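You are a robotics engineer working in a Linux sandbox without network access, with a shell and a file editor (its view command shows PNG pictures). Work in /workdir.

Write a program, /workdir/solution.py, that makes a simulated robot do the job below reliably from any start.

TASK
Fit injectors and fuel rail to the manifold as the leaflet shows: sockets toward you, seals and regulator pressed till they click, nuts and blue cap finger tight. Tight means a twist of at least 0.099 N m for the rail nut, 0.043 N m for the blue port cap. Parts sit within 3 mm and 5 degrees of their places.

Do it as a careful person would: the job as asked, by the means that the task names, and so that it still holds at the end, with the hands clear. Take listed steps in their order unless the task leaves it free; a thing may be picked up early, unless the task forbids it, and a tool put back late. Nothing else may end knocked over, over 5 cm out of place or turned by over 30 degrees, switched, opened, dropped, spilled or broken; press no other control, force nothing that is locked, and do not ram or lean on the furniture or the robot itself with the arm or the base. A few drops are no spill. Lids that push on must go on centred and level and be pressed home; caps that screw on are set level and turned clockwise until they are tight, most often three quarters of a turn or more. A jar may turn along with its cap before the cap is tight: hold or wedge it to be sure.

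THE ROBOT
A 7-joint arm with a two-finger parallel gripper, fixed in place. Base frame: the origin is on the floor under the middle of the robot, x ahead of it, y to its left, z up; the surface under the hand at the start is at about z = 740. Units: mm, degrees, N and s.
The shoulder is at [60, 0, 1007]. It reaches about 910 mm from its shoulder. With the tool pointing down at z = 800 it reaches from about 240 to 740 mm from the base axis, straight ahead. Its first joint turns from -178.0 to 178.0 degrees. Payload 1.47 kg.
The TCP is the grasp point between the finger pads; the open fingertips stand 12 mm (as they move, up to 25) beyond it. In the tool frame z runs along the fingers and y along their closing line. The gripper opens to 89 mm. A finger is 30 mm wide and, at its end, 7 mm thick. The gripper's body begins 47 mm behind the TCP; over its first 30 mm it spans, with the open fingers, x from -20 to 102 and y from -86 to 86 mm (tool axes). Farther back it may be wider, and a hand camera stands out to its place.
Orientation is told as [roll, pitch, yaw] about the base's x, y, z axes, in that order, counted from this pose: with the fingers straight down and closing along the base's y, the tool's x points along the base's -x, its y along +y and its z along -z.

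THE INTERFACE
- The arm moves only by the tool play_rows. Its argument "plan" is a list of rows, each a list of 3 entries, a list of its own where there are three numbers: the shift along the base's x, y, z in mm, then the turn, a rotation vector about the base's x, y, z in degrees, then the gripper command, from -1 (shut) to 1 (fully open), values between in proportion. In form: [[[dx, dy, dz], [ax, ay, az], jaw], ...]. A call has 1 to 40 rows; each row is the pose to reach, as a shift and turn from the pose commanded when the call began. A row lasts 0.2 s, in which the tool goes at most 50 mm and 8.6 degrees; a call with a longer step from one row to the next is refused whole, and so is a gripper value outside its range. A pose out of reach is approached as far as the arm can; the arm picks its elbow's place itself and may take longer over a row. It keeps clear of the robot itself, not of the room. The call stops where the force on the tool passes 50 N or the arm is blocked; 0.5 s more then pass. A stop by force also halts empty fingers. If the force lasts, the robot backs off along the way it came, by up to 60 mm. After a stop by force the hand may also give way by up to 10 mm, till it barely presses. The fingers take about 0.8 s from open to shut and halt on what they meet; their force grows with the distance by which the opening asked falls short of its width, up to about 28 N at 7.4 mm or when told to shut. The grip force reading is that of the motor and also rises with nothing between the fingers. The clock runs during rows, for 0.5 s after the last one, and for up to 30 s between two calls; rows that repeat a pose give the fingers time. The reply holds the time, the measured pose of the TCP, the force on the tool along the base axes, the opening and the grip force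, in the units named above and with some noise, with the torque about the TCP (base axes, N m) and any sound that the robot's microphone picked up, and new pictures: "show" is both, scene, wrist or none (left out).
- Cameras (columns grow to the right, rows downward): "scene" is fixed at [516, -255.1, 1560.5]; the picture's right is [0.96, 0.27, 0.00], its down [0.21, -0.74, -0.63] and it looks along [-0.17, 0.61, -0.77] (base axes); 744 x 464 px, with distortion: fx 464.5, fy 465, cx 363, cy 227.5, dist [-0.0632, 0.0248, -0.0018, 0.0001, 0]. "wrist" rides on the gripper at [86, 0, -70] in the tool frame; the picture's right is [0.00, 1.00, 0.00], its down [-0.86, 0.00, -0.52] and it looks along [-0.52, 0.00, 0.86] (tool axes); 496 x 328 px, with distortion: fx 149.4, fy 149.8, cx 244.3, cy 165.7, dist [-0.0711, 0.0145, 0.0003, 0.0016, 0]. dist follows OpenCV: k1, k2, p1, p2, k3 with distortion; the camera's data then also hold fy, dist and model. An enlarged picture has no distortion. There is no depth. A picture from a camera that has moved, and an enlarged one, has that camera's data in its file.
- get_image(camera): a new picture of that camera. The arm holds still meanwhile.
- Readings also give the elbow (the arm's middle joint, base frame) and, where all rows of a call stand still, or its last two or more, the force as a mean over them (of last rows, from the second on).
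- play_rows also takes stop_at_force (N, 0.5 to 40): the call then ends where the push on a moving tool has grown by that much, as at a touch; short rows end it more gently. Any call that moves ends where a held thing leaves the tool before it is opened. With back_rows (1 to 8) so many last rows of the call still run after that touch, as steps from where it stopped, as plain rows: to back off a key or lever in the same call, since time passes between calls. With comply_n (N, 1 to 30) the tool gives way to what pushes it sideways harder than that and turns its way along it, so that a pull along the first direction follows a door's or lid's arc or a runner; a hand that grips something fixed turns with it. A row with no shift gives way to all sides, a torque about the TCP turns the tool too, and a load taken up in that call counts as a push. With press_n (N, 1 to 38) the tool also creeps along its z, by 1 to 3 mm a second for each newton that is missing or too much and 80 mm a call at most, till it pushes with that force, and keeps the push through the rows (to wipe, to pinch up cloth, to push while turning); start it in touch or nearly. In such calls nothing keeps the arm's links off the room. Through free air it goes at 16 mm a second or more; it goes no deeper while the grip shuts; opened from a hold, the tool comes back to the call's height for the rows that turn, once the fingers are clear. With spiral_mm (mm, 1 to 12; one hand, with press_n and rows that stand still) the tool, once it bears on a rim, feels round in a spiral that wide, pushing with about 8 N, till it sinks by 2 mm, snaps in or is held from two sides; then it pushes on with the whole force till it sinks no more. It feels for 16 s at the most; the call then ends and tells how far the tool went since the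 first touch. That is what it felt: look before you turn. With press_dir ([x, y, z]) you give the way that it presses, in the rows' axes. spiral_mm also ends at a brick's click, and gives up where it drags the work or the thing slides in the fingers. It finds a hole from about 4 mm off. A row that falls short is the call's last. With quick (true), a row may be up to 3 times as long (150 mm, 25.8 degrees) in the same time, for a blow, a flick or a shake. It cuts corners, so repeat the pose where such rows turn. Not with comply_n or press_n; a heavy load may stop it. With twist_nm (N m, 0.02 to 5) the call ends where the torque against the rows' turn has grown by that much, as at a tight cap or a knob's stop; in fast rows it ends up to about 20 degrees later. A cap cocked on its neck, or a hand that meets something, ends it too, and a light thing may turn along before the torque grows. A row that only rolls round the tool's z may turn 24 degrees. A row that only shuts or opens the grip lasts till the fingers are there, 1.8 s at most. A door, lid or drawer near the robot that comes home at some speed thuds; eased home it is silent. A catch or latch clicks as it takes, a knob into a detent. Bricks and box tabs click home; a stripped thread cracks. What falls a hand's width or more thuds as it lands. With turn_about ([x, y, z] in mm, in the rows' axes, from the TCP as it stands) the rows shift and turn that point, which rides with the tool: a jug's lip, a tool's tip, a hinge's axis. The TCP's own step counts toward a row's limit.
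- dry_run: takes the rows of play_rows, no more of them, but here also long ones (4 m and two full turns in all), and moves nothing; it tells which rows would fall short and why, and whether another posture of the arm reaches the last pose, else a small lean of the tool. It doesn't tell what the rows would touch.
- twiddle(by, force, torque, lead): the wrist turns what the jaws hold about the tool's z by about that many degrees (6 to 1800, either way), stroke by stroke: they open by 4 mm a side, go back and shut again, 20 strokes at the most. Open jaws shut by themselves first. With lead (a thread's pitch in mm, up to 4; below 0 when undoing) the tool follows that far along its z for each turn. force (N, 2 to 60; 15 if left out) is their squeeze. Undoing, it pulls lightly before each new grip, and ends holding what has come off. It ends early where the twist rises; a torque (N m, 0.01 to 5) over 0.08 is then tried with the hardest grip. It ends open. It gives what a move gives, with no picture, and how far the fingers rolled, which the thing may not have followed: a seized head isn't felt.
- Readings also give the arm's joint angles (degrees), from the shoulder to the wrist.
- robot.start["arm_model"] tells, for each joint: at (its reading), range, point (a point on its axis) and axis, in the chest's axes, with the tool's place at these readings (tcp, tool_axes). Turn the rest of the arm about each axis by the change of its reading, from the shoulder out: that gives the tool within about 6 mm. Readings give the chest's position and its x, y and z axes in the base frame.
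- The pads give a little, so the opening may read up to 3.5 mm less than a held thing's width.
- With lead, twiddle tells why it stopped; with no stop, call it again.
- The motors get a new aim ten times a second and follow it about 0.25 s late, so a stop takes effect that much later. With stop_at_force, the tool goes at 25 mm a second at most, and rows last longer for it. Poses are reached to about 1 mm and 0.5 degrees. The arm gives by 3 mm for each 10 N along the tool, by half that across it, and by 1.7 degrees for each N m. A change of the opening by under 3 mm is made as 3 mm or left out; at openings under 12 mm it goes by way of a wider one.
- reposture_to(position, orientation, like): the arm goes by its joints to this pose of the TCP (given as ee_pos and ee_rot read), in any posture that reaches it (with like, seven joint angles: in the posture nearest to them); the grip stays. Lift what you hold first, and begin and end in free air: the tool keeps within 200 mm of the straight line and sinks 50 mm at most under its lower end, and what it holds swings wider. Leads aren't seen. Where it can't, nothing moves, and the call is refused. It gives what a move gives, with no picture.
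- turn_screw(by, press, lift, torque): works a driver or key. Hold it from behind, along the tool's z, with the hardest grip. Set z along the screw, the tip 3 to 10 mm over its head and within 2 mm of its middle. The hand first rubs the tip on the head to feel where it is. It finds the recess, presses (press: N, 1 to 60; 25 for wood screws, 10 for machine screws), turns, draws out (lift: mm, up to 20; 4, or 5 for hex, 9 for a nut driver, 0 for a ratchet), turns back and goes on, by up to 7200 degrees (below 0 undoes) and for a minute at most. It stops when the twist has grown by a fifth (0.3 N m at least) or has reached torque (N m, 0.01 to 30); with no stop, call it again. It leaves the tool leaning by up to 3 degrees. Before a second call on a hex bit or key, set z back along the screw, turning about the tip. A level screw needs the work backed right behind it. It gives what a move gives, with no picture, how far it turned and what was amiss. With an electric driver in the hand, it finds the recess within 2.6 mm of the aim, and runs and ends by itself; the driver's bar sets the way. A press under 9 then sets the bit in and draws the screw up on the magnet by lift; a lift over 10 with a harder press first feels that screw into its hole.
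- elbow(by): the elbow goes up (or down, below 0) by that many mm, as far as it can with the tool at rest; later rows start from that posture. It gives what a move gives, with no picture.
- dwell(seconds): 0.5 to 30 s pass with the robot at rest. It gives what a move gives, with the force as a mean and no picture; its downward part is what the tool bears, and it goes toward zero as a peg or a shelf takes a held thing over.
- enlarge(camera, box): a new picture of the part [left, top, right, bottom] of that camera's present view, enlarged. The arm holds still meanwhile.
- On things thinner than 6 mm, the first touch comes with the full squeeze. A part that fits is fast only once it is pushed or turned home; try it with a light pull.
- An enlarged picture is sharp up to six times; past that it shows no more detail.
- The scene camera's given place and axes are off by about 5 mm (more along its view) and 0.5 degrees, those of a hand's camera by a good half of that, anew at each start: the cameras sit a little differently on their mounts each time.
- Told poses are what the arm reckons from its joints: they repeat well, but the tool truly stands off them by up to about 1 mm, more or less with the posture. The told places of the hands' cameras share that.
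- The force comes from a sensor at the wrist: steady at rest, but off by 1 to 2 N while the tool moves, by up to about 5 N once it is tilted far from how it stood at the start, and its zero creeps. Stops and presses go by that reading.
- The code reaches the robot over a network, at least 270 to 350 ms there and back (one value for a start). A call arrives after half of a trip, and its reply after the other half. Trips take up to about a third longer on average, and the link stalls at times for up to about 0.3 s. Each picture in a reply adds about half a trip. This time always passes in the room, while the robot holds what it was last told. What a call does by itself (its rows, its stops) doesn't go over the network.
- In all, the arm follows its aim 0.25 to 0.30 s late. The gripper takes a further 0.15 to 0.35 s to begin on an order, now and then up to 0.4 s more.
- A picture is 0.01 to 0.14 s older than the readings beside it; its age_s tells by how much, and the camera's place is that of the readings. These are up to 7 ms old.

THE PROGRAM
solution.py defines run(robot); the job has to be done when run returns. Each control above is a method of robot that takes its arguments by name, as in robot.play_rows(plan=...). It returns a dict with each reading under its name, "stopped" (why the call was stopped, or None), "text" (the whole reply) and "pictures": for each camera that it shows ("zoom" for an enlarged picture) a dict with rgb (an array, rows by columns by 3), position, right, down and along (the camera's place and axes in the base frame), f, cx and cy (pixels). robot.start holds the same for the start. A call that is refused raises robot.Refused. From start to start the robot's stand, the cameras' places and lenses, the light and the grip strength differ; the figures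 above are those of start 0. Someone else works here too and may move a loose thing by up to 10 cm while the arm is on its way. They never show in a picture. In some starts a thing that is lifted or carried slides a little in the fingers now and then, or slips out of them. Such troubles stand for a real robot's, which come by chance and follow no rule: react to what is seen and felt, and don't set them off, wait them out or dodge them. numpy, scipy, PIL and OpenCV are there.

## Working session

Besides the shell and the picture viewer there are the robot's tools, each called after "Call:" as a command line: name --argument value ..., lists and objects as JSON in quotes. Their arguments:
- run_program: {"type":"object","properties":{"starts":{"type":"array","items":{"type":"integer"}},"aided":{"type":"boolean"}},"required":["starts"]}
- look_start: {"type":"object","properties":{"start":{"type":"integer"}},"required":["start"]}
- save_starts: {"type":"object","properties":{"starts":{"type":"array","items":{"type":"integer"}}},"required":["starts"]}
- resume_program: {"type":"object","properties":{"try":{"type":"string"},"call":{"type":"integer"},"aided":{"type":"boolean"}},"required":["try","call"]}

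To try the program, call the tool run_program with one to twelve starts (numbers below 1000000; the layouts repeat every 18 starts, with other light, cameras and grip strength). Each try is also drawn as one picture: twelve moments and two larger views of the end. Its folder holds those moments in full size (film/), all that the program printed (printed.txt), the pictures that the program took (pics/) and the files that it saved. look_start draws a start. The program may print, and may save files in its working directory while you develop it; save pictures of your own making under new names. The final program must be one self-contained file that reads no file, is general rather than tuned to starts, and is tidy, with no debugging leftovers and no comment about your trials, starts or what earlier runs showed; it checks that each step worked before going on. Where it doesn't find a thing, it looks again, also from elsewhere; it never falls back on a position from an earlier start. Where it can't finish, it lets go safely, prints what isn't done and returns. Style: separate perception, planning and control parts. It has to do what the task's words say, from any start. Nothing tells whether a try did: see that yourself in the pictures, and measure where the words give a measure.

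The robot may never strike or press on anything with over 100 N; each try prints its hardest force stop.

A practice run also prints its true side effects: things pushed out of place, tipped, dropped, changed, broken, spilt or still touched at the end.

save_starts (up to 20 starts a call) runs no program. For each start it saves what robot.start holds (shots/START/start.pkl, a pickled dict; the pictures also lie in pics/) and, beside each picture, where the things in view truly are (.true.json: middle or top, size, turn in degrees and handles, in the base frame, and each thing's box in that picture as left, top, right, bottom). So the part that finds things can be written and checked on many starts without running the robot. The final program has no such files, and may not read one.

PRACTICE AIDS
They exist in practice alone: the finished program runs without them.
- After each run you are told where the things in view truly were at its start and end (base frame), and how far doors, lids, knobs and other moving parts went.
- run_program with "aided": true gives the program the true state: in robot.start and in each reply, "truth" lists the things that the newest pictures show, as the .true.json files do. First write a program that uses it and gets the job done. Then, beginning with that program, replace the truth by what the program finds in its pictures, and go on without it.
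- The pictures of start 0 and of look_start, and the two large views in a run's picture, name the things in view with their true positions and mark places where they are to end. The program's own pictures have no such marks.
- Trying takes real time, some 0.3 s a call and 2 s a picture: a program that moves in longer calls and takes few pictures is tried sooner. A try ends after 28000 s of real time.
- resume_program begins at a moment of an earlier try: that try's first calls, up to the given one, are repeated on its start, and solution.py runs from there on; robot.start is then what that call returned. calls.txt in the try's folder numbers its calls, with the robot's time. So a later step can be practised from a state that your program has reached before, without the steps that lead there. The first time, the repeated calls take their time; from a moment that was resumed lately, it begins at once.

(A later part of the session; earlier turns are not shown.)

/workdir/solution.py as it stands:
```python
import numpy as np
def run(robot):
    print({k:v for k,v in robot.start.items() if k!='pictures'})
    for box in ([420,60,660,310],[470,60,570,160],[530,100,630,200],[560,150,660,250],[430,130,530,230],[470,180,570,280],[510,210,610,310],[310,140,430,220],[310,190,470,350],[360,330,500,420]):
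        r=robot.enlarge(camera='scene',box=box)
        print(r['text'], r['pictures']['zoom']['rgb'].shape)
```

View /workdir/v/a.png

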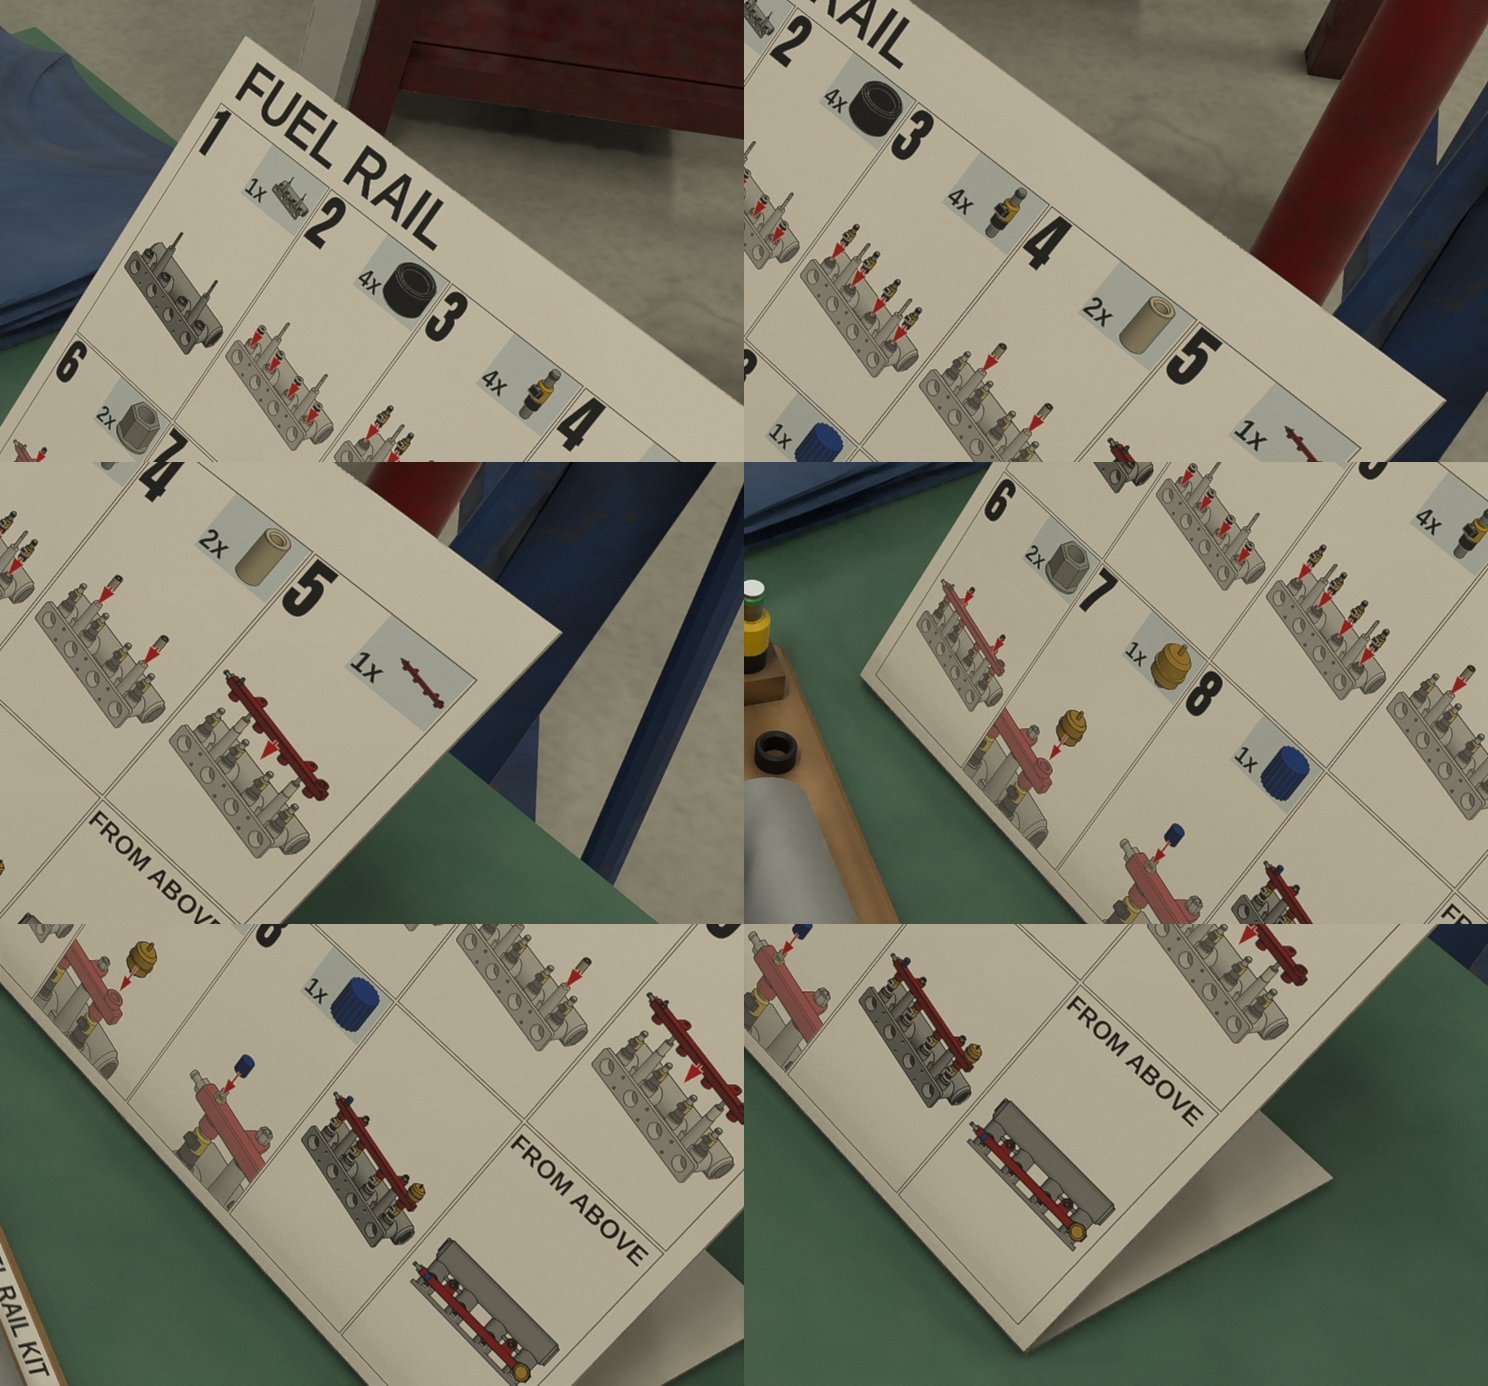

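View /workdir/v/s0.png

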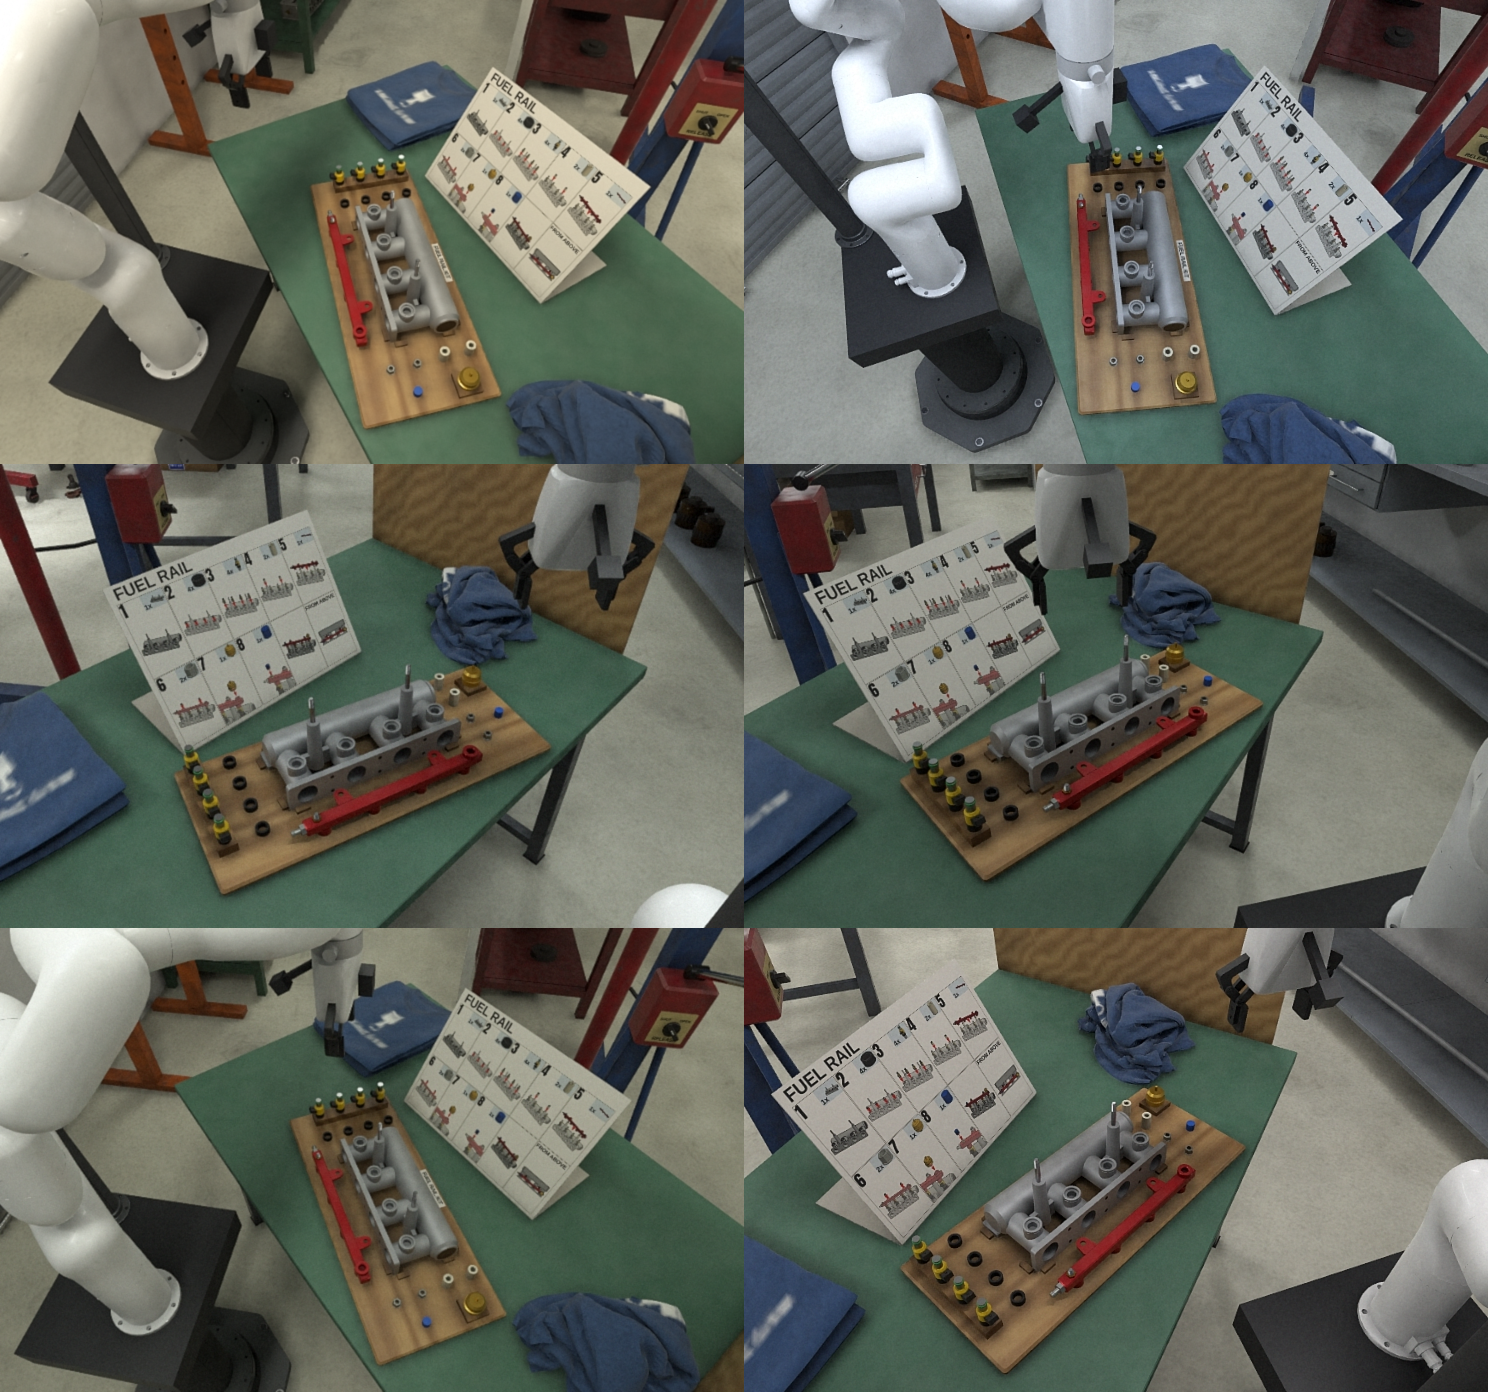

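```bash
cd /workdir; cat > an.py <<'E'
import json,pickle,numpy as np
np.set_printoptions(suppress=True,linewidth=200,precision=1)
for s in range(18):
    st=pickle.load(open(f'shots/{s}/start.pkl','rb'))
    th=json.load(open(f'shots/{s}/pics/000_scene.true.json'))['things']
    rail=[t for t in th if 'fuel rail' in t['name']][0]
    y=np.radians(rail['yaw']); R=np.array([[np.cos(y),np.sin(y)],[-np.sin(y),np.cos(y)]])
    print(s,'rail',rail['centre'],rail['yaw'],'ee',st['ee_pos'],st['ee_rot'],'cam',st['pictures']['scene']['position'],st['pictures']['scene']['f'],st['pictures']['wrist']['f'],st['chest position'],st['joint angles'], len(th))
    print('    ',' '.join(f"{t['name'].split()[-1][:3]}{tuple(int(v) for v in np.round(R@(np.array(t['centre'][:2])-rail['centre'][:2])))}{int(t['yaw']-rail['yaw'])}" for t in th))
print(st.keys(), {k:(v if k!='rgb' else v.shape) for k,v in st['pictures']['wrist'].items()})
E
python3 an.py
```

```text
0 rail [342.0, 233.0, 777.0] -61.0 ee [125.2, 371.7, 1089.9] [-0.1, 0.0, -0.1] cam [ 516.  -255.1 1560.5] 464.5 149.4 [0.1, -0.0, 1007.1] [79.7, -19.3, 0.3, 116.2, 0.1, 83.2, -99.9] 15
     inj(-265, 22)0 inj(-264, 72)0 inj(-265, 123)0 inj(-264, 173)0 spa(205, 128)0 spa(205, 178)0 rai(0, 0)0 sea(-208, 29)0 sea(-207, 80)0 sea(-208, 129)0 sea(-207, 179)0 nut(207, 28)0 nut(207, 78)0 reg(262, 153)0 cap(258, 63)0
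1 rail [371.0, -112.0, 777.0] -106.0 ee [394.7, -66.6, 1069.0] [0.0, 0.0, 0.0] cam [ 240.2 -563.9 1608. ] 455.6 149.4 [0.1, 0.2, 1007.2] [-94.2, -57.9, 48.8, 121.9, 40.4, 101.1, 126.4] 16
     inj(-265, 23)0 inj(-264, 73)0 inj(-264, 123)0 inj(-264, 173)0 spa(205, 128)0 spa(205, 178)0 rai(0, 0)0 sea(-207, 29)0 sea(-207, 79)0 sea(-207, 129)0 sea(-208, 180)0 nut(207, 29)0 nut(206, 79)0 reg(262, 154)0 cap(257, 63)0 man(0, 109)0
2 rail [442.0, 233.0, 777.0] -61.0 ee [442.4, 44.7, 1117.0] [-0.1, 0.0, 0.0] cam [-164.8  273.9 1491.6] 591.6 149.4 [-0.1, -0.0, 1006.9] [83.4, -37.3, -52.1, 108.1, -28.9, 96.2, -145.6] 16
     inj(-265, 22)0 inj(-264, 72)0 inj(-265, 123)0 inj(-264, 173)0 spa(205, 128)0 spa(205, 178)0 rai(0, 0)0 sea(-208, 29)0 sea(-207, 80)0 sea(-208, 129)0 sea(-207, 179)0 nut(207, 28)0 nut(207, 78)0 reg(262, 153)0 cap(258, 63)0 man(0, 109)0
3 rail [441.0, 283.0, 777.0] -61.0 ee [392.7, 362.1, 1071.4] [0.0, 0.0, 0.0] cam [-235.8  473.2 1375.5] 591.6 149.4 [-0.0, 0.1, 1006.9] [46.1, 2.5, 1.3, 96.9, -0.1, 80.6, -132.5] 16
     inj(-264, 23)0 inj(-264, 73)0 inj(-264, 124)0 inj(-264, 174)0 spa(205, 129)0 spa(205, 179)0 rai(0, 0)0 sea(-207, 30)0 sea(-207, 80)0 sea(-207, 130)0 sea(-207, 180)0 nut(207, 29)0 nut(207, 79)0 reg(263, 154)0 cap(258, 64)0 man(0, 110)0
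4 rail [392.0, 233.0, 777.0] -61.0 ee [364.7, 389.8, 1089.9] [0.0, 0.0, -0.1] cam [ 499.2 -239.  1586.9] 468.8 149.4 [-0.1, -0.2, 1006.9] [51.7, 3.5, 0.3, 92.7, 0.0, 83.9, -127.9] 16
     inj(-265, 22)0 inj(-264, 72)0 inj(-265, 123)0 inj(-264, 173)0 spa(205, 128)0 spa(205, 178)0 rai(0, 0)0 sea(-208, 29)0 sea(-207, 80)0 sea(-208, 129)0 sea(-207, 179)0 nut(207, 28)0 nut(207, 78)0 reg(262, 153)0 cap(258, 63)0 man(0, 109)0
5 rail [342.0, 333.0, 777.0] -61.0 ee [367.7, 134.9, 1105.2] [0.0, 0.0, 0.0] cam [-195.7  555.8 1542.6] 591.6 149.4 [0.0, -0.1, 1006.9] [68.4, -33.4, -31.2, 119.2, -16.6, 90.3, -138.5] 16
     inj(-264, 23)0 inj(-264, 72)0 inj(-265, 123)0 inj(-264, 173)0 spa(205, 129)0 spa(205, 178)0 rai(0, 0)0 sea(-208, 29)0 sea(-207, 80)0 sea(-208, 129)0 sea(-207, 179)0 nut(207, 28)0 nut(207, 78)0 reg(262, 153)0 cap(258, 63)0 man(0, 109)0
6 rail [442.0, 333.0, 777.0] -61.0 ee [190.9, 473.0, 1058.0] [0.0, 0.0, 0.0] cam [ 625.1 -238.4 1469.9] 475.2 149.4 [0.1, -0.1, 1007.0] [74.0, 2.2, 0.5, 99.5, 0.0, 78.4, -105.4] 15
     inj(-264, 23)0 inj(-264, 72)0 inj(-265, 123)0 inj(-264, 173)0 spa(205, 129)0 spa(205, 178)0 rai(0, 0)0 sea(-208, 29)0 sea(-207, 80)0 sea(-208, 129)0 sea(-207, 179)0 nut(207, 28)0 nut(207, 78)0 reg(262, 153)0 cap(258, 63)0
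7 rail [342.0, 233.0, 777.0] -61.0 ee [358.5, 3.8, 1085.5] [-0.1, 0.0, 0.0] cam [-185.7  490.9 1528.9] 584.5 149.4 [0.0, -0.0, 1007.1] [76.8, -59.3, -41.1, 125.2, -35.6, 103.6, -136.7] 16
     inj(-265, 22)0 inj(-264, 72)0 inj(-265, 123)0 inj(-264, 173)0 spa(205, 128)0 spa(205, 178)0 rai(0, 0)0 sea(-208, 29)0 sea(-207, 80)0 sea(-208, 129)0 sea(-207, 179)0 nut(207, 28)0 nut(207, 78)0 reg(262, 153)0 cap(258, 63)0 man(0, 109)0
8 rail [371.0, -112.0, 777.0] -106.0 ee [421.0, 329.0, 1073.7] [-0.1, -0.1, 0.0] cam [ 156.8 -537.3 1648.5] 486.1 149.4 [0.1, -0.1, 1007.0] [40.5, 1.8, 1.9, 97.3, -0.1, 80.9, -137.5] 15
     inj(-265, 23)0 inj(-264, 73)0 inj(-264, 123)0 inj(-264, 173)0 spa(205, 128)0 spa(205, 178)0 rai(0, 0)0 sea(-207, 29)0 sea(-207, 79)0 sea(-207, 129)0 sea(-207, 180)0 nut(207, 29)0 nut(207, 79)0 reg(262, 153)0 cap(257, 63)0
9 rail [441.0, 233.0, 777.0] -61.0 ee [346.0, 406.4, 1112.1] [0.0, -0.1, 0.0] cam [ 635.  -602.7 1704.3] 591.6 149.4 [0.1, -0.1, 1007.0] [54.4, 4.5, 0.5, 87.8, -0.1, 87.6, -125.1] 16
     inj(-264, 23)0 inj(-264, 73)0 inj(-264, 124)0 inj(-264, 174)0 spa(205, 129)0 spa(205, 179)0 rai(0, 0)0 sea(-207, 30)0 sea(-207, 80)0 sea(-207, 130)0 sea(-207, 180)0 nut(207, 29)0 nut(207, 79)0 reg(263, 154)0 cap(258, 64)0 man(0, 110)0
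10 rail [442.0, 283.0, 777.0] -61.0 ee [178.7, 422.6, 1055.8] [0.0, 0.0, -0.1] cam [ 739.1 -506.7 1727.4] 591.6 149.4 [0.2, 0.1, 1006.9] [73.7, -7.9, 0.6, 110.9, 0.1, 77.0, -105.7] 15
     inj(-265, 22)0 inj(-264, 72)0 inj(-265, 123)0 inj(-264, 173)0 spa(205, 129)0 spa(205, 178)0 rai(0, 0)0 sea(-208, 29)0 sea(-207, 80)0 sea(-208, 129)0 sea(-207, 179)0 nut(207, 28)0 nut(207, 78)0 reg(262, 153)0 cap(258, 63)0
11 rail [392.0, 233.0, 777.0] -61.0 ee [379.0, -21.9, 1100.7] [0.0, 0.0, -0.1] cam [-124.7  315.2 1563.3] 591.6 149.4 [-0.0, 0.1, 1007.0] [72.7, -54.0, -43.1, 120.0, -34.5, 102.6, -144.5] 15
     inj(-265, 22)0 inj(-264, 72)0 inj(-265, 123)0 inj(-264, 173)0 spa(205, 128)0 spa(205, 178)0 rai(0, 0)0 sea(-208, 29)0 sea(-207, 80)0 sea(-208, 129)0 sea(-207, 179)0 nut(207, 28)0 nut(207, 78)0 reg(262, 153)0 cap(258, 63)0
12 rail [342.0, 333.0, 777.0] -61.0 ee [423.4, 309.2, 1104.8] [0.0, -0.1, 0.0] cam [-227.   392.7 1533.9] 591.6 149.4 [-0.0, -0.1, 1006.9] [39.4, 0.2, 1.1, 94.0, 0.0, 85.7, -139.5] 16
     inj(-264, 23)0 inj(-264, 72)0 inj(-265, 123)0 inj(-264, 173)0 spa(205, 129)0 spa(205, 178)0 rai(0, 0)0 sea(-208, 29)0 sea(-207, 80)0 sea(-208, 129)0 sea(-207, 179)0 nut(207, 28)0 nut(207, 78)0 reg(262, 153)0 cap(258, 63)0 man(0, 109)0
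13 rail [442.0, 333.0, 777.0] -61.0 ee [389.8, 38.7, 1049.9] [0.0, 0.0, -0.1] cam [ 770.   -99.9 1556.8] 451.0 149.4 [0.2, -0.0, 1006.9] [74.9, -49.0, -45.7, 127.9, -32.7, 90.8, -139.5] 15
     inj(-264, 23)0 inj(-264, 72)0 inj(-265, 123)0 inj(-264, 173)0 spa(205, 129)0 spa(205, 178)0 rai(0, 0)0 sea(-208, 29)0 sea(-207, 80)0 sea(-208, 129)0 sea(-207, 179)0 nut(207, 28)0 nut(207, 78)0 reg(262, 153)0 cap(258, 63)0
14 rail [392.0, 233.0, 777.0] -61.0 ee [417.1, 327.3, 1073.4] [0.0, 0.0, 0.1] cam [-282.6  317.7 1399.1] 591.6 149.4 [-0.0, -0.3, 1007.1] [41.7, 1.0, 0.8, 98.3, 0.0, 80.7, -137.6] 16
     inj(-265, 22)0 inj(-264, 72)0 inj(-265, 123)0 inj(-264, 173)0 spa(205, 128)0 spa(205, 178)0 rai(0, 0)0 sea(-208, 29)0 sea(-207, 80)0 sea(-208, 129)0 sea(-207, 179)0 nut(207, 28)0 nut(207, 78)0 reg(262, 153)0 cap(258, 63)0 man(0, 109)0
15 rail [342.0, 333.0, 777.0] -61.0 ee [19.7, 470.5, 1044.6] [-0.1, 0.0, 0.0] cam [ 408.2 -163.1 1586.9] 479.8 149.4 [0.2, -0.1, 1007.1] [94.5, -1.4, 0.3, 105.7, 0.0, 75.8, -85.1] 15
     inj(-264, 23)0 inj(-264, 72)0 inj(-265, 123)0 inj(-264, 173)0 spa(205, 129)0 spa(205, 178)0 rai(0, 0)0 sea(-208, 29)0 sea(-207, 80)0 sea(-208, 129)0 sea(-207, 179)0 nut(207, 28)0 nut(207, 78)0 reg(262, 153)0 cap(258, 63)0
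16 rail [442.0, 333.0, 777.0] -61.0 ee [303.9, 407.2, 1115.2] [0.0, 0.0, 0.0] cam [ 571.8 -191.  1535.4] 470.7 149.4 [0.1, -0.0, 1007.0] [58.7, 0.1, 0.4, 92.4, 0.0, 87.5, -120.9] 16
     inj(-264, 23)0 inj(-264, 72)0 inj(-265, 123)0 inj(-264, 173)0 spa(205, 129)0 spa(205, 178)0 rai(0, 0)0 sea(-208, 29)0 sea(-207, 80)0 sea(-208, 129)0 sea(-207, 179)0 nut(207, 28)0 nut(207, 78)0 reg(262, 153)0 cap(258, 63)0 man(0, 109)0
17 rail [442.0, 333.0, 777.0] -61.0 ee [247.3, 383.1, 1089.9] [0.1, 0.0, 0.0] cam [ 496.1 -559.6 1650. ] 591.6 149.4 [0.1, -0.1, 1006.9] [63.2, -10.1, 0.7, 107.6, 0.1, 82.4, -116.1] 16
     inj(-264, 23)0 inj(-264, 72)0 inj(-265, 123)0 inj(-264, 173)0 spa(205, 129)0 spa(205, 178)0 rai(0, 0)0 sea(-208, 29)0 sea(-207, 80)0 sea(-208, 129)0 sea(-207, 179)0 nut(207, 28)0 nut(207, 78)0 reg(262, 153)0 cap(258, 63)0 man(0, 109)0
dict_keys(['stopped', 'text', 'time', 'ee_pos', 'ee_rot', 'ft_force', 'torque', 'grip_width', 'grip_force', 'joint angles', 'elbow', 'chest position', 'chest axes', 'pictures', 'arm_model']) {'position': array([ 161. ,  382.3, 1159.6]), 'right': array([-0.,  1.,  0.]), 'down': array([0.9, 0. , 0.5]), 'along': array([ 0.5,  0. , -0.9]), 'f': 149.4, 'cx': 244.3, 'cy': 165.7, 'fy': 149.8, 'dist': array([-0.1,  0. ,  0. ,  0. ,  0. ]), 'model': 'radial', 'age_s': 0.018, 'rgb': (328, 496, 3)}
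```

Call:
look_start --start 2

```text
time: 0.0
ee_pos: [442.4, 44.7, 1117.0]
ee_rot: [-0.1, 0.0, 0.0]
ft_force: [0.0, 0.0, 0.0]
torque: [0.0, 0.0, 0.0]
grip_width: 88.9
grip_force: 0.1
joint angles: [83.4, -37.3, -52.1, 108.1, -28.9, 96.2, -145.6]
elbow: [84.0, -156.0, 1260.0]
chest position: [-0.1, -0.0, 1006.9]
chest axes: [[1.0, -0.0002, 0.0], [0.0002, 1.0, 0.0], [0.0, 0.0, 1.0]]
pictures: runs/003_start2/pics/000_scene.png, runs/003_start2/pics/000_wrist.png
```

View /workdir/runs/003_start2/pics/000_scene.png

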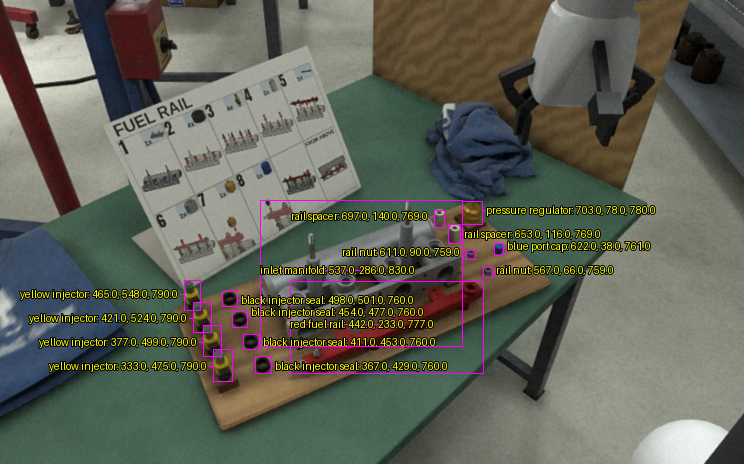

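```bash
cd /workdir; python3 -c "
import json
for t in json.load(open('shots/2/pics/000_scene.true.json'))['things']:
    if 'man' in t['name']: print(t)
import pickle
for s in range(18):
    st=pickle.load(open(f'shots/{s}/start.pkl','rb'))
    w=st['pictures']['wrist']; c=st['pictures']['scene']
    print(s,w['f'],w['fy'],w['cx'],w['cy'],list(w['dist']), (w['position']-st['ee_pos']).round(1), c['rgb'].shape, c['dist'], c['model'])
"; python3 -c "
from PIL import Image
ims=[Image.open(f'/workdir/shots/{i}/pics/000_scene.png').resize((496,309)) for i in range(6,18)]
W=Image.new('RGB',(496*3,309*4))
for i,m in enumerate(ims): W.paste(m,((i%3)*496,(i//3)*309))
W.save('/workdir/v/s1.png')"
```

```text
{'name': 'inlet manifold', 'centre': [537.0, 286.0, 830.0], 'size': [312.0, 132.0, 153.0], 'yaw': -61.0, 'tilt': 0, 'foot_top_z': [754.0, 907.0], 'box': [260, 200, 462, 346]}
0 149.4 149.8 244.3 165.7 [np.float64(-0.0711), np.float64(0.0145), np.float64(0.0003), np.float64(0.0016), np.float64(0.0)] [-86.8   0.4  69.6] (464, 744, 3) [-0.0632  0.0248 -0.0018  0.0001  0.    ] radial
1 149.4 149.8 244.3 165.7 [np.float64(-0.0711), np.float64(0.0145), np.float64(0.0003), np.float64(0.0016), np.float64(0.0)] [-85.6   0.6  69.7] (464, 744, 3) [-0.0632  0.0248 -0.0018  0.0001  0.    ] radial
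2 149.4 149.8 244.3 165.7 [np.float64(-0.0711), np.float64(0.0145), np.float64(0.0003), np.float64(0.0016), np.float64(0.0)] [-85.6   0.8  69.3] (464, 744, 3) [-0.0632  0.0248 -0.0018  0.0001  0.    ] radial
3 149.4 149.8 244.3 165.7 [np.float64(-0.0711), np.float64(0.0145), np.float64(0.0003), np.float64(0.0016), np.float64(0.0)] [-85.9  -0.7  69.6] (464, 744, 3) [-0.0632  0.0248 -0.0018  0.0001  0.    ] radial
4 149.4 149.8 244.3 165.7 [np.float64(-0.0711), np.float64(0.0145), np.float64(0.0003), np.float64(0.0016), np.float64(0.0)] [-86.9   0.4  69.6] (464, 744, 3) [-0.0632  0.0248 -0.0018  0.0001  0.    ] radial
5 149.4 149.8 244.3 165.7 [np.float64(-0.0711), np.float64(0.0145), np.float64(0.0003), np.float64(0.0016), np.float64(0.0)] [-87.2   0.7  69.5] (464, 744, 3) [-0.0632  0.0248 -0.0018  0.0001  0.    ] radial
6 149.4 149.8 244.3 165.7 [np.float64(-0.0711), np.float64(0.0145), np.float64(0.0003), np.float64(0.0016), np.float64(0.0)] [-85.5  -0.5  69.7] (464, 744, 3) [-0.0632  0.0248 -0.0018  0.0001  0.    ] radial
7 149.4 149.8 244.3 165.7 [np.float64(-0.0711), np.float64(0.0145), np.float64(0.0003), np.float64(0.0016), np.float64(0.0)] [-85.9   0.8  69.4] (464, 744, 3) [-0.0632  0.0248 -0.0018  0.0001  0.    ] radial
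8 149.4 149.8 244.3 165.7 [np.float64(-0.0711), np.float64(0.0145), np.float64(0.0003), np.float64(0.0016), np.float64(0.0)] [-85.5   0.5  69.1] (464, 744, 3) [-0.0632  0.0248 -0.0018  0.0001  0.    ] radial
9 149.4 149.8 244.3 165.7 [np.float64(-0.0711), np.float64(0.0145), np.float64(0.0003), np.float64(0.0016), np.float64(0.0)] [-86.3  -0.5  69.4] (464, 744, 3) [-0.0632  0.0248 -0.0018  0.0001  0.    ] radial
10 149.4 149.8 244.3 165.7 [np.float64(-0.0711), np.float64(0.0145), np.float64(0.0003), np.float64(0.0016), np.float64(0.0)] [-87.1   0.3  69.7] (464, 744, 3) [-0.0632  0.0248 -0.0018  0.0001  0.    ] radial
11 149.4 149.8 244.3 165.7 [np.float64(-0.0711), np.float64(0.0145), np.float64(0.0003), np.float64(0.0016), np.float64(0.0)] [-85.4   0.7  69.2] (464, 744, 3) [-0.0632  0.0248 -0.0018  0.0001  0.    ] radial
12 149.4 149.8 244.3 165.7 [np.float64(-0.0711), np.float64(0.0145), np.float64(0.0003), np.float64(0.0016), np.float64(0.0)] [-87.1   0.4  69.7] (464, 744, 3) [-0.0632  0.0248 -0.0018  0.0001  0.    ] radial
13 149.4 149.8 244.3 165.7 [np.float64(-0.0711), np.float64(0.0145), np.float64(0.0003), np.float64(0.0016), np.float64(0.0)] [-86.3   0.9  69.5] (464, 744, 3) [-0.0632  0.0248 -0.0018  0.0001  0.    ] radial
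14 149.4 149.8 244.3 165.7 [np.float64(-0.0711), np.float64(0.0145), np.float64(0.0003), np.float64(0.0016), np.float64(0.0)] [-86.9  -0.2  69.4] (464, 744, 3) [-0.0632  0.0248 -0.0018  0.0001  0.    ] radial
15 149.4 149.8 244.3 165.7 [np.float64(-0.0711), np.float64(0.0145), np.float64(0.0003), np.float64(0.0016), np.float64(0.0)] [-85.7  -0.6  69.6] (464, 744, 3) [-0.0632  0.0248 -0.0018  0.0001  0.    ] radial
16 149.4 149.8 244.3 165.7 [np.float64(-0.0711), np.float64(0.0145), np.float64(0.0003), np.float64(0.0016), np.float64(0.0)] [-87.4  -0.6  69.1] (464, 744, 3) [-0.0632  0.0248 -0.0018  0.0001  0.    ] radial
17 149.4 149.8 244.3 165.7 [np.float64(-0.0711), np.float64(0.0145), np.float64(0.0003), np.float64(0.0016), np.float64(0.0)] [-86.3  -0.8  69.7] (464, 744, 3) [-0.0632  0.0248 -0.0018  0.0001  0.    ] radial
```

View /workdir/v/s1.png

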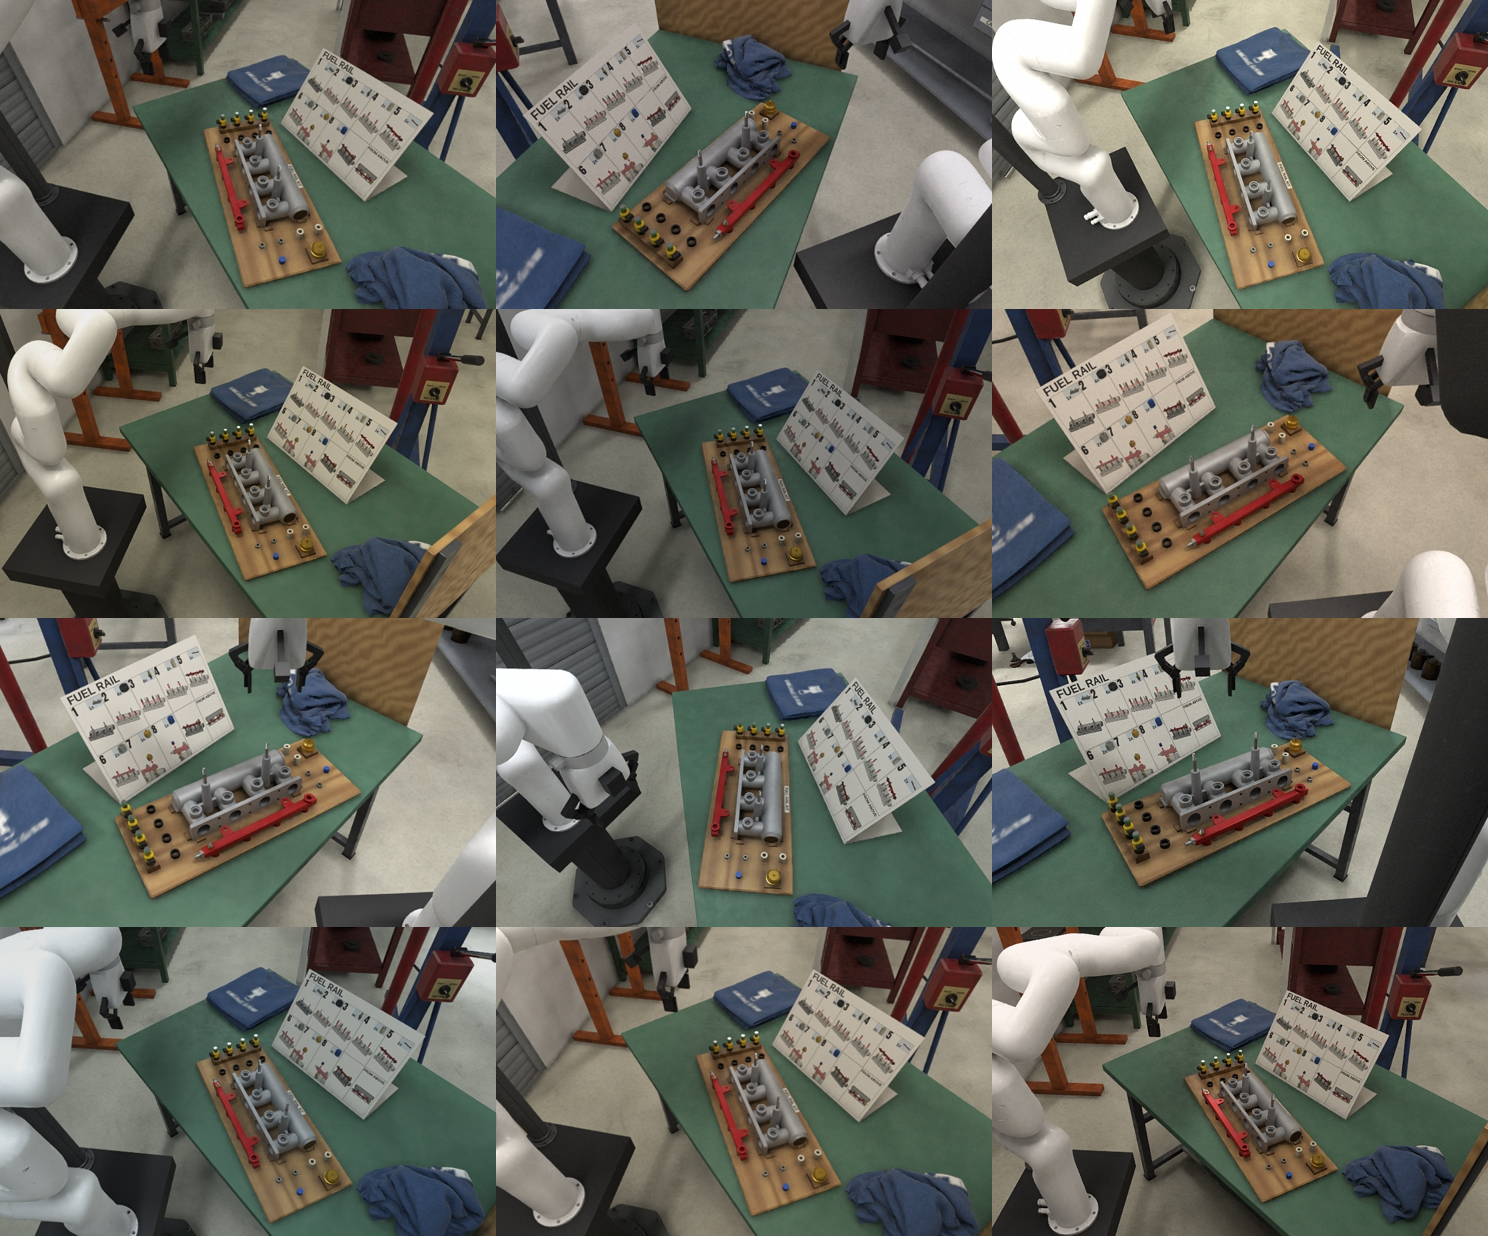

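```bash
cd /workdir; mkdir -p dev; cat > dev/lib0.py <<'E'
import numpy as np, cv2, pickle
from scipy.spatial.transform import Rotation as Rot
np.set_printoptions(suppress=True,precision=2,linewidth=200)
R0=np.diag([-1.,1,-1])
def rz(a): return Rot.from_euler('z',a,degrees=True).as_matrix()
def rot_of(e): return Rot.from_euler('xyz',e,degrees=True).as_matrix()@R0
def eul_of(R): return Rot.from_matrix(R@R0).as_euler('xyz',degrees=True)
def project(pic,P):
    d=np.atleast_2d(P)-pic['position']
    z=d@pic['along']; x=d@pic['right']/z; y=d@pic['down']/z
    if pic.get('dist') is not None:
        k1,k2,p1,p2,k3=pic['dist']; r=x*x+y*y; s=1+k1*r+k2*r*r+k3*r**3
        x,y=x*s+2*p1*x*y+p2*(r+2*x*x),y*s+p1*(r+2*y*y)+2*p2*x*y
    return np.stack([pic['cx']+pic['f']*x,pic['cy']+pic.get('fy',pic['f'])*y],1)
class A:
    def __init__(s,robot,kit=None):
        s.r=robot; s.last=robot.start; s.jaw=1.0; s.log=[]
        if kit is None:
            rail=[t for t in robot.start['truth'] if 'fuel rail' in t['name']][0]
            kit=(rail['centre'][0],rail['centre'][1],rail['yaw'])
        s.o=np.array([kit[0],kit[1],754.]); s.ky=kit[2]
    def K(s,x,y,z): return s.o+rz(s.ky)@np.array([x,y,z],float)
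    def toK(s,p): return rz(s.ky).T@(np.array(p)-s.o)
    def ori(s,psi,tilt=0,roll=0): return rz(s.ky+psi-180)@R0@Rot.from_euler('yx',[tilt,roll],degrees=True).as_matrix()
    @property
    def p(s): return np.array(s.last['ee_pos'])
    @property
    def R(s): return rot_of(s.last['ee_rot'])
    def show(s,tag=''):
        l=s.last
        print(tag,'t',l['time'],'K',s.toK(s.p),'rot',l['ee_rot'],'F',l['ft_force'],'T',l['torque'],'w',l['grip_width'],l['grip_force'],'stop',l['stopped'],'|',' / '.join(x for x in l['text'].split('\n') if x.split(':')[0] not in('time','ee_pos','ee_rot','ft_force','torque','grip_width','grip_force','elbow','chest position','chest axes')))
    def rows(s,plan,**kw):
        s.last=s.r.play_rows(plan=[[list(map(float,a)),list(map(float,b)),float(c)] for a,b,c in plan],**kw); return s.last
    def go(s,p,R=None,step=40,**kw):
        d=np.array(p)-s.p; w=np.zeros(3) if R is None else Rot.from_matrix(R@s.R.T).as_rotvec(degrees=True)
        n=int(max(1,np.ceil(np.linalg.norm(d)/step),np.ceil(np.linalg.norm(w)/8)))
        return s.rows([(d*(i+1)/n,w*(i+1)/n,s.jaw) for i in range(n)]+([] if kw else [(d,w,s.jaw)]),**kw)
    def grip(s,width):
        s.jaw=float(np.clip(width/89*2-1,-1,1)); return s.rows([([0]*3,[0]*3,s.jaw)])
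    def wristcam(s):
        R=s.R; return dict(position=s.p+R@[86,0,-70],right=R@[0,1,0],down=R@[-.8562,0,-.5167],along=R@[-.5167,0,.8562],f=149.4,fy=149.8,cx=244.3,cy=165.7,dist=[-0.0711,0.0145,0.0003,0.0016,0])
    def zoom(s,P,mag=6,tag='',cam='wrist'):
        c=s.wristcam() if cam=='wrist' else s.r.start['pictures']['scene']
        W,H=(496,328) if cam=='wrist' else (744,464)
        u,v=project(c,P)[0]; w,h=W/mag/2,H/mag/2
        u=np.clip(u,w,W-w); v=np.clip(v,h,H-h)
        r=s.r.enlarge(camera=cam,box=[float(u-w),float(v-h),float(u+w),float(v+h)])
        s.log.append(dict(tag=tag,pic=r['pictures']['zoom'],p=s.p,R=s.R,P=np.array(P),w=s.last['grip_width'],truth=r.get('truth'),j=s.last['joint angles']))
        return r['pictures']['zoom']
    def full(s,tag=''):
        r=s.r.get_image(camera='wrist')
        s.log.append(dict(tag=tag,pic=r['pictures']['wrist'],p=s.p,R=s.R,w=s.last['grip_width'],truth=r.get('truth'),j=s.last['joint angles']))
    def save(s): pickle.dump(s.log,open('log.pkl','wb'))
    def home(s,psi=90):
        p=s.K(0,30,320); az=np.degrees(np.arctan2(p[1],p[0]-60))
        s.last=s.r.reposture_to(position=list(map(float,p)),orientation=list(map(float,eul_of(s.ori(psi)))),like=[az,0,0,100,0,80,az-s.ky-psi]); s.show('home')
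E
cat > dev/e1.py <<'E'
def run(robot):
    a=A(robot); a.home()
    a.full('home')
    for psi in (90,0,90,180):
        a.go(a.K(0,60,240),a.ori(psi)); a.show()
        if psi==90 and len(a.log)>1: continue
        a.full(f'c{psi}')
        for x in (-120,-40,40,120):
            a.go(a.K(x,75,190),a.ori(psi)); a.show()
            c=np.array([np.cos(np.radians(psi)),np.sin(np.radians(psi))])
            a.zoom(a.K(x,75,65),4,f'seat{x}_{psi}')
            if abs(x)==120: a.zoom(a.K(np.sign(x)*80,105,120),2.5,f'stud{x}_{psi}')
    a.save()
E
cat dev/lib0.py dev/e1.py > solution.py
```

```text
(no output)
```

Call:
run_program --starts '[0]' --aided true

```text
start 0: the program ran to its end; ended at 49 s after 39 calls; force stops 0; side effects: none; picture: runs/004_start0/film.png
truly, at the start (base frame, mm): yellow injector middle [233.0, 475.0, 790.0], turned -61.0 degrees; yellow injector middle [277.0, 499.0, 790.0], turned -61.0 degrees; yellow injector middle [321.0, 524.0, 790.0], turned -61.0 degrees; yellow injector middle [365.0, 548.0, 790.0], turned -61.0 degrees; rail spacer middle [553.0, 116.0, 769.0], turned -61.0 degrees; rail spacer middle [597.0, 140.0, 769.0], turned -61.0 degrees; red fuel rail middle [342.0, 233.0, 777.0], turned -61.0 degrees; black injector seal middle [267.0, 429.0, 760.0], turned -61.0 degrees; black injector seal middle [311.0, 453.0, 760.0], turned -61.0 degrees; black injector seal middle [354.0, 477.0, 760.0], turned -61.0 degrees; black injector seal middle [398.0, 501.0, 760.0], turned -61.0 degrees; rail nut middle [467.0, 66.0, 759.0], turned -61.0 degrees; rail nut middle [511.0, 90.0, 759.0], turned -61.0 degrees; pressure regulator middle [603.0, 78.0, 780.0], turned -61.0 degrees; blue port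 cap middle [522.0, 38.0, 761.0], turned -61.0 degrees
truly, at the end (base frame, mm): rail spacer middle [553.0, 116.0, 769.0], turned -61.0 degrees; rail spacer middle [597.0, 140.0, 769.0], turned -61.0 degrees; red fuel rail middle [342.0, 233.0, 777.0], turned -61.0 degrees; rail nut middle [467.0, 66.0, 759.0], turned -61.0 degrees; rail nut middle [511.0, 90.0, 759.0], turned -61.0 degrees; pressure regulator middle [603.0, 78.0, 780.0], turned -61.0 degrees; blue port cap middle [522.0, 38.0, 761.0], turned -61.0 degrees; inlet manifold middle [437.0, 286.0, 830.0], turned -61.0 degrees; fuel rail kit board middle [415.0, 274.0, 756.0], turned -61.0 degrees; fuel rail leaflet middle [644.0, 504.0, 873.0], turned -45.0 degrees; blue work t-shirt middle [836.0, 38.0, 779.0], its own corners (two of the hem, then the upper outer ends) [[712.0, -7.0, 742.0], [788.0, 23.0, 742.0], [869.0, -23.0, 741.0], [698.0, 81.0, 741.0]], the middle of its top edge [936.0, 106.0, 742.0], 14% lying open
ne | joint angles: [30.1, -9.6, 7.6, 122.9, 1.2, 66.5, 97.9] / joints allow a turn about the tool's z of: [80.0, -270.0]
 t 21.6 K [-120.92   75.37  190.2 ] rot [-0.1, -0.2, 118.9] F [0.0, 0.2, 0.1] T [-0.05, 0.0, 0.01] w 88.8 0.0 stop None | joint angles: [36.2, 2.1, 16.3, 118.5, -0.5, 59.3, 113.8] / joints allow a turn about the tool's z of: [60.0, -290.0]
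 t 24.4 K [-39.24  75.03 189.6 ] rot [0.5, 0.0, 118.9] F [-0.2, 0.1, 0.0] T [-0.03, -0.04, 0.0] w 88.8 0.1 stop None | joint angles: [31.0, -2.5, 11.5, 123.6, 0.7, 59.3, 103.3] / joints allow a turn about the tool's z of: [70.0, -270.0]
 t 26.4 K [ 40.03  75.11 190.4 ] rot [-0.1, 0.1, 118.8] F [0.0, 0.5, 0.0] T [-0.09, -0.01, -0.01] w 88.8 0.0 stop None | joint angles: [26.1, -5.1, 6.4, 126.4, 0.6, 58.6, 93.3] / joints allow a turn about the tool's z of: [80.0, -270.0]
 t 29.2 K [119.34  74.83 190.6 ] rot [-0.2, -0.3, 119.0] F [-0.1, 0.2, -0.1] T [-0.05, -0.01, -0.01] w 88.8 0.1 stop None | joint angles: [21.0, -4.7, 1.0, 126.1, 0.4, 58.5, 82.8] / joints allow a turn about the tool's z of: [90.0, -260.0]
 t 34.6 K [  0.89  59.76 239.6 ] rot [-0.1, 0.2, -150.9] F [0.0, 0.3, 0.0] T [-0.07, -0.01, 0.0] w 88.8 0.1 stop None | joint angles: [32.1, -9.7, 5.5, 123.0, 1.1, 66.4, 8.0] / joints allow a turn about the tool's z of: [170.0, -180.0]
 t 38.1 K [ -0.08  60.3  240.  ] rot [0.2, 0.0, -61.0] F [0.1, 0.2, 0.0] T [-0.04, 0.0, -0.01] w 88.8 0.1 stop None | joint angles: [37.8, -9.5, 0.3, 122.8, 0.0, 66.5, -80.9] / joints allow a turn about the tool's z of: [260.0, -90.0]
 t 40.5 K [-120.54   74.82  189.4 ] rot [0.0, -0.1, -61.0] F [0.1, 0.3, -0.1] T [-0.05, 0.0, -0.02] w 88.8 0.1 stop None | joint angles: [43.8, 2.1, 8.6, 118.5, -0.4, 59.4, -66.3] / joints allow a turn about the tool's z of: [240.0, -100.0]
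 t 43.2 K [-38.96  75.33 190.8 ] rot [0.0, 0.0, -61.0] F [0.2, 0.4, 0.1] T [-0.08, 0.03, 0.0] w 88.8 0.0 stop None | joint angles: [38.6, -2.8, 4.1, 123.9, 0.3, 58.8, -76.5] / joints allow a turn about the tool's z of: [250.0, -100.0]
 t 45.2 K [ 39.86  75.21 189.5 ] rot [0.0, 0.1, -61.0] F [-0.2, 0.1, -0.1] T [-0.03, -0.02, -0.01] w 88.8 0.1 stop None | joint angles: [33.6, -4.9, -1.0, 126.5, 0.0, 58.5, -86.3] / joints allow a turn about the tool's z of: [260.0, -90.0]
 t 47.4 K [119.71  74.05 189.9 ] rot [0.0, 0.1, -61.0] F [-0.1, 0.3, 0.1] T [-0.06, -0.02, 0.0] w 88.8 0.0 stop None | joint angles: [28.5, -4.7, -6.3, 126.2, -0.5, 58.5, -96.5] / joints allow a turn about the tool's z of: [270.0, -80.0]
```

```bash
cd /workdir; cat > dev/mont.py <<'E'
import sys,pickle,numpy as np,cv2,re
def mont(ims,cols,out,tags=None,scale=1):
    h=max(i.shape[0] for i in ims); w=max(i.shape[1] for i in ims)
    rows=(len(ims)+cols-1)//cols
    M=np.zeros((rows*h,cols*w,3),np.uint8)
    for k,i in enumerate(ims):
        i=np.ascontiguousarray(i).copy()
        if tags: cv2.putText(i,tags[k],(3,13),0,0.45,(255,255,0),1)
        M[k//cols*h:k//cols*h+i.shape[0],k%cols*w:k%cols*w+i.shape[1]]=i
    if scale!=1: M=cv2.resize(M,None,fx=scale,fy=scale,interpolation=cv2.INTER_AREA if scale<1 else cv2.INTER_CUBIC)
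    cv2.imwrite(out,M[...,::-1])
if __name__=='__main__':
    L=pickle.load(open(sys.argv[1]+'/log.pkl','rb'))
    pat=sys.argv[2] if len(sys.argv)>2 else '.'
    idx=[i for i,l in enumerate(L) if re.search(pat,l['tag'])]
    mont([L[i]['pic']['rgb'] for i in idx],int(sys.argv[3]) if len(sys.argv)>3 else 3,'/workdir/v/m.png',[f"{i} {L[i]['tag']}" for i in idx],float(sys.argv[4]) if len(sys.argv)>4 else 1)
E
python3 dev/mont.py runs/004_start0 '_90|_0|c90|c0|home' 4; ls runs/004_start0; cat runs/004_start0/pics/005_zoom.json
```

```text
calls.txt
film
film.png
log.pkl
pics
printed.txt
solution.pycat: runs/004_start0/pics/005_zoom.json: No such file or directory
```

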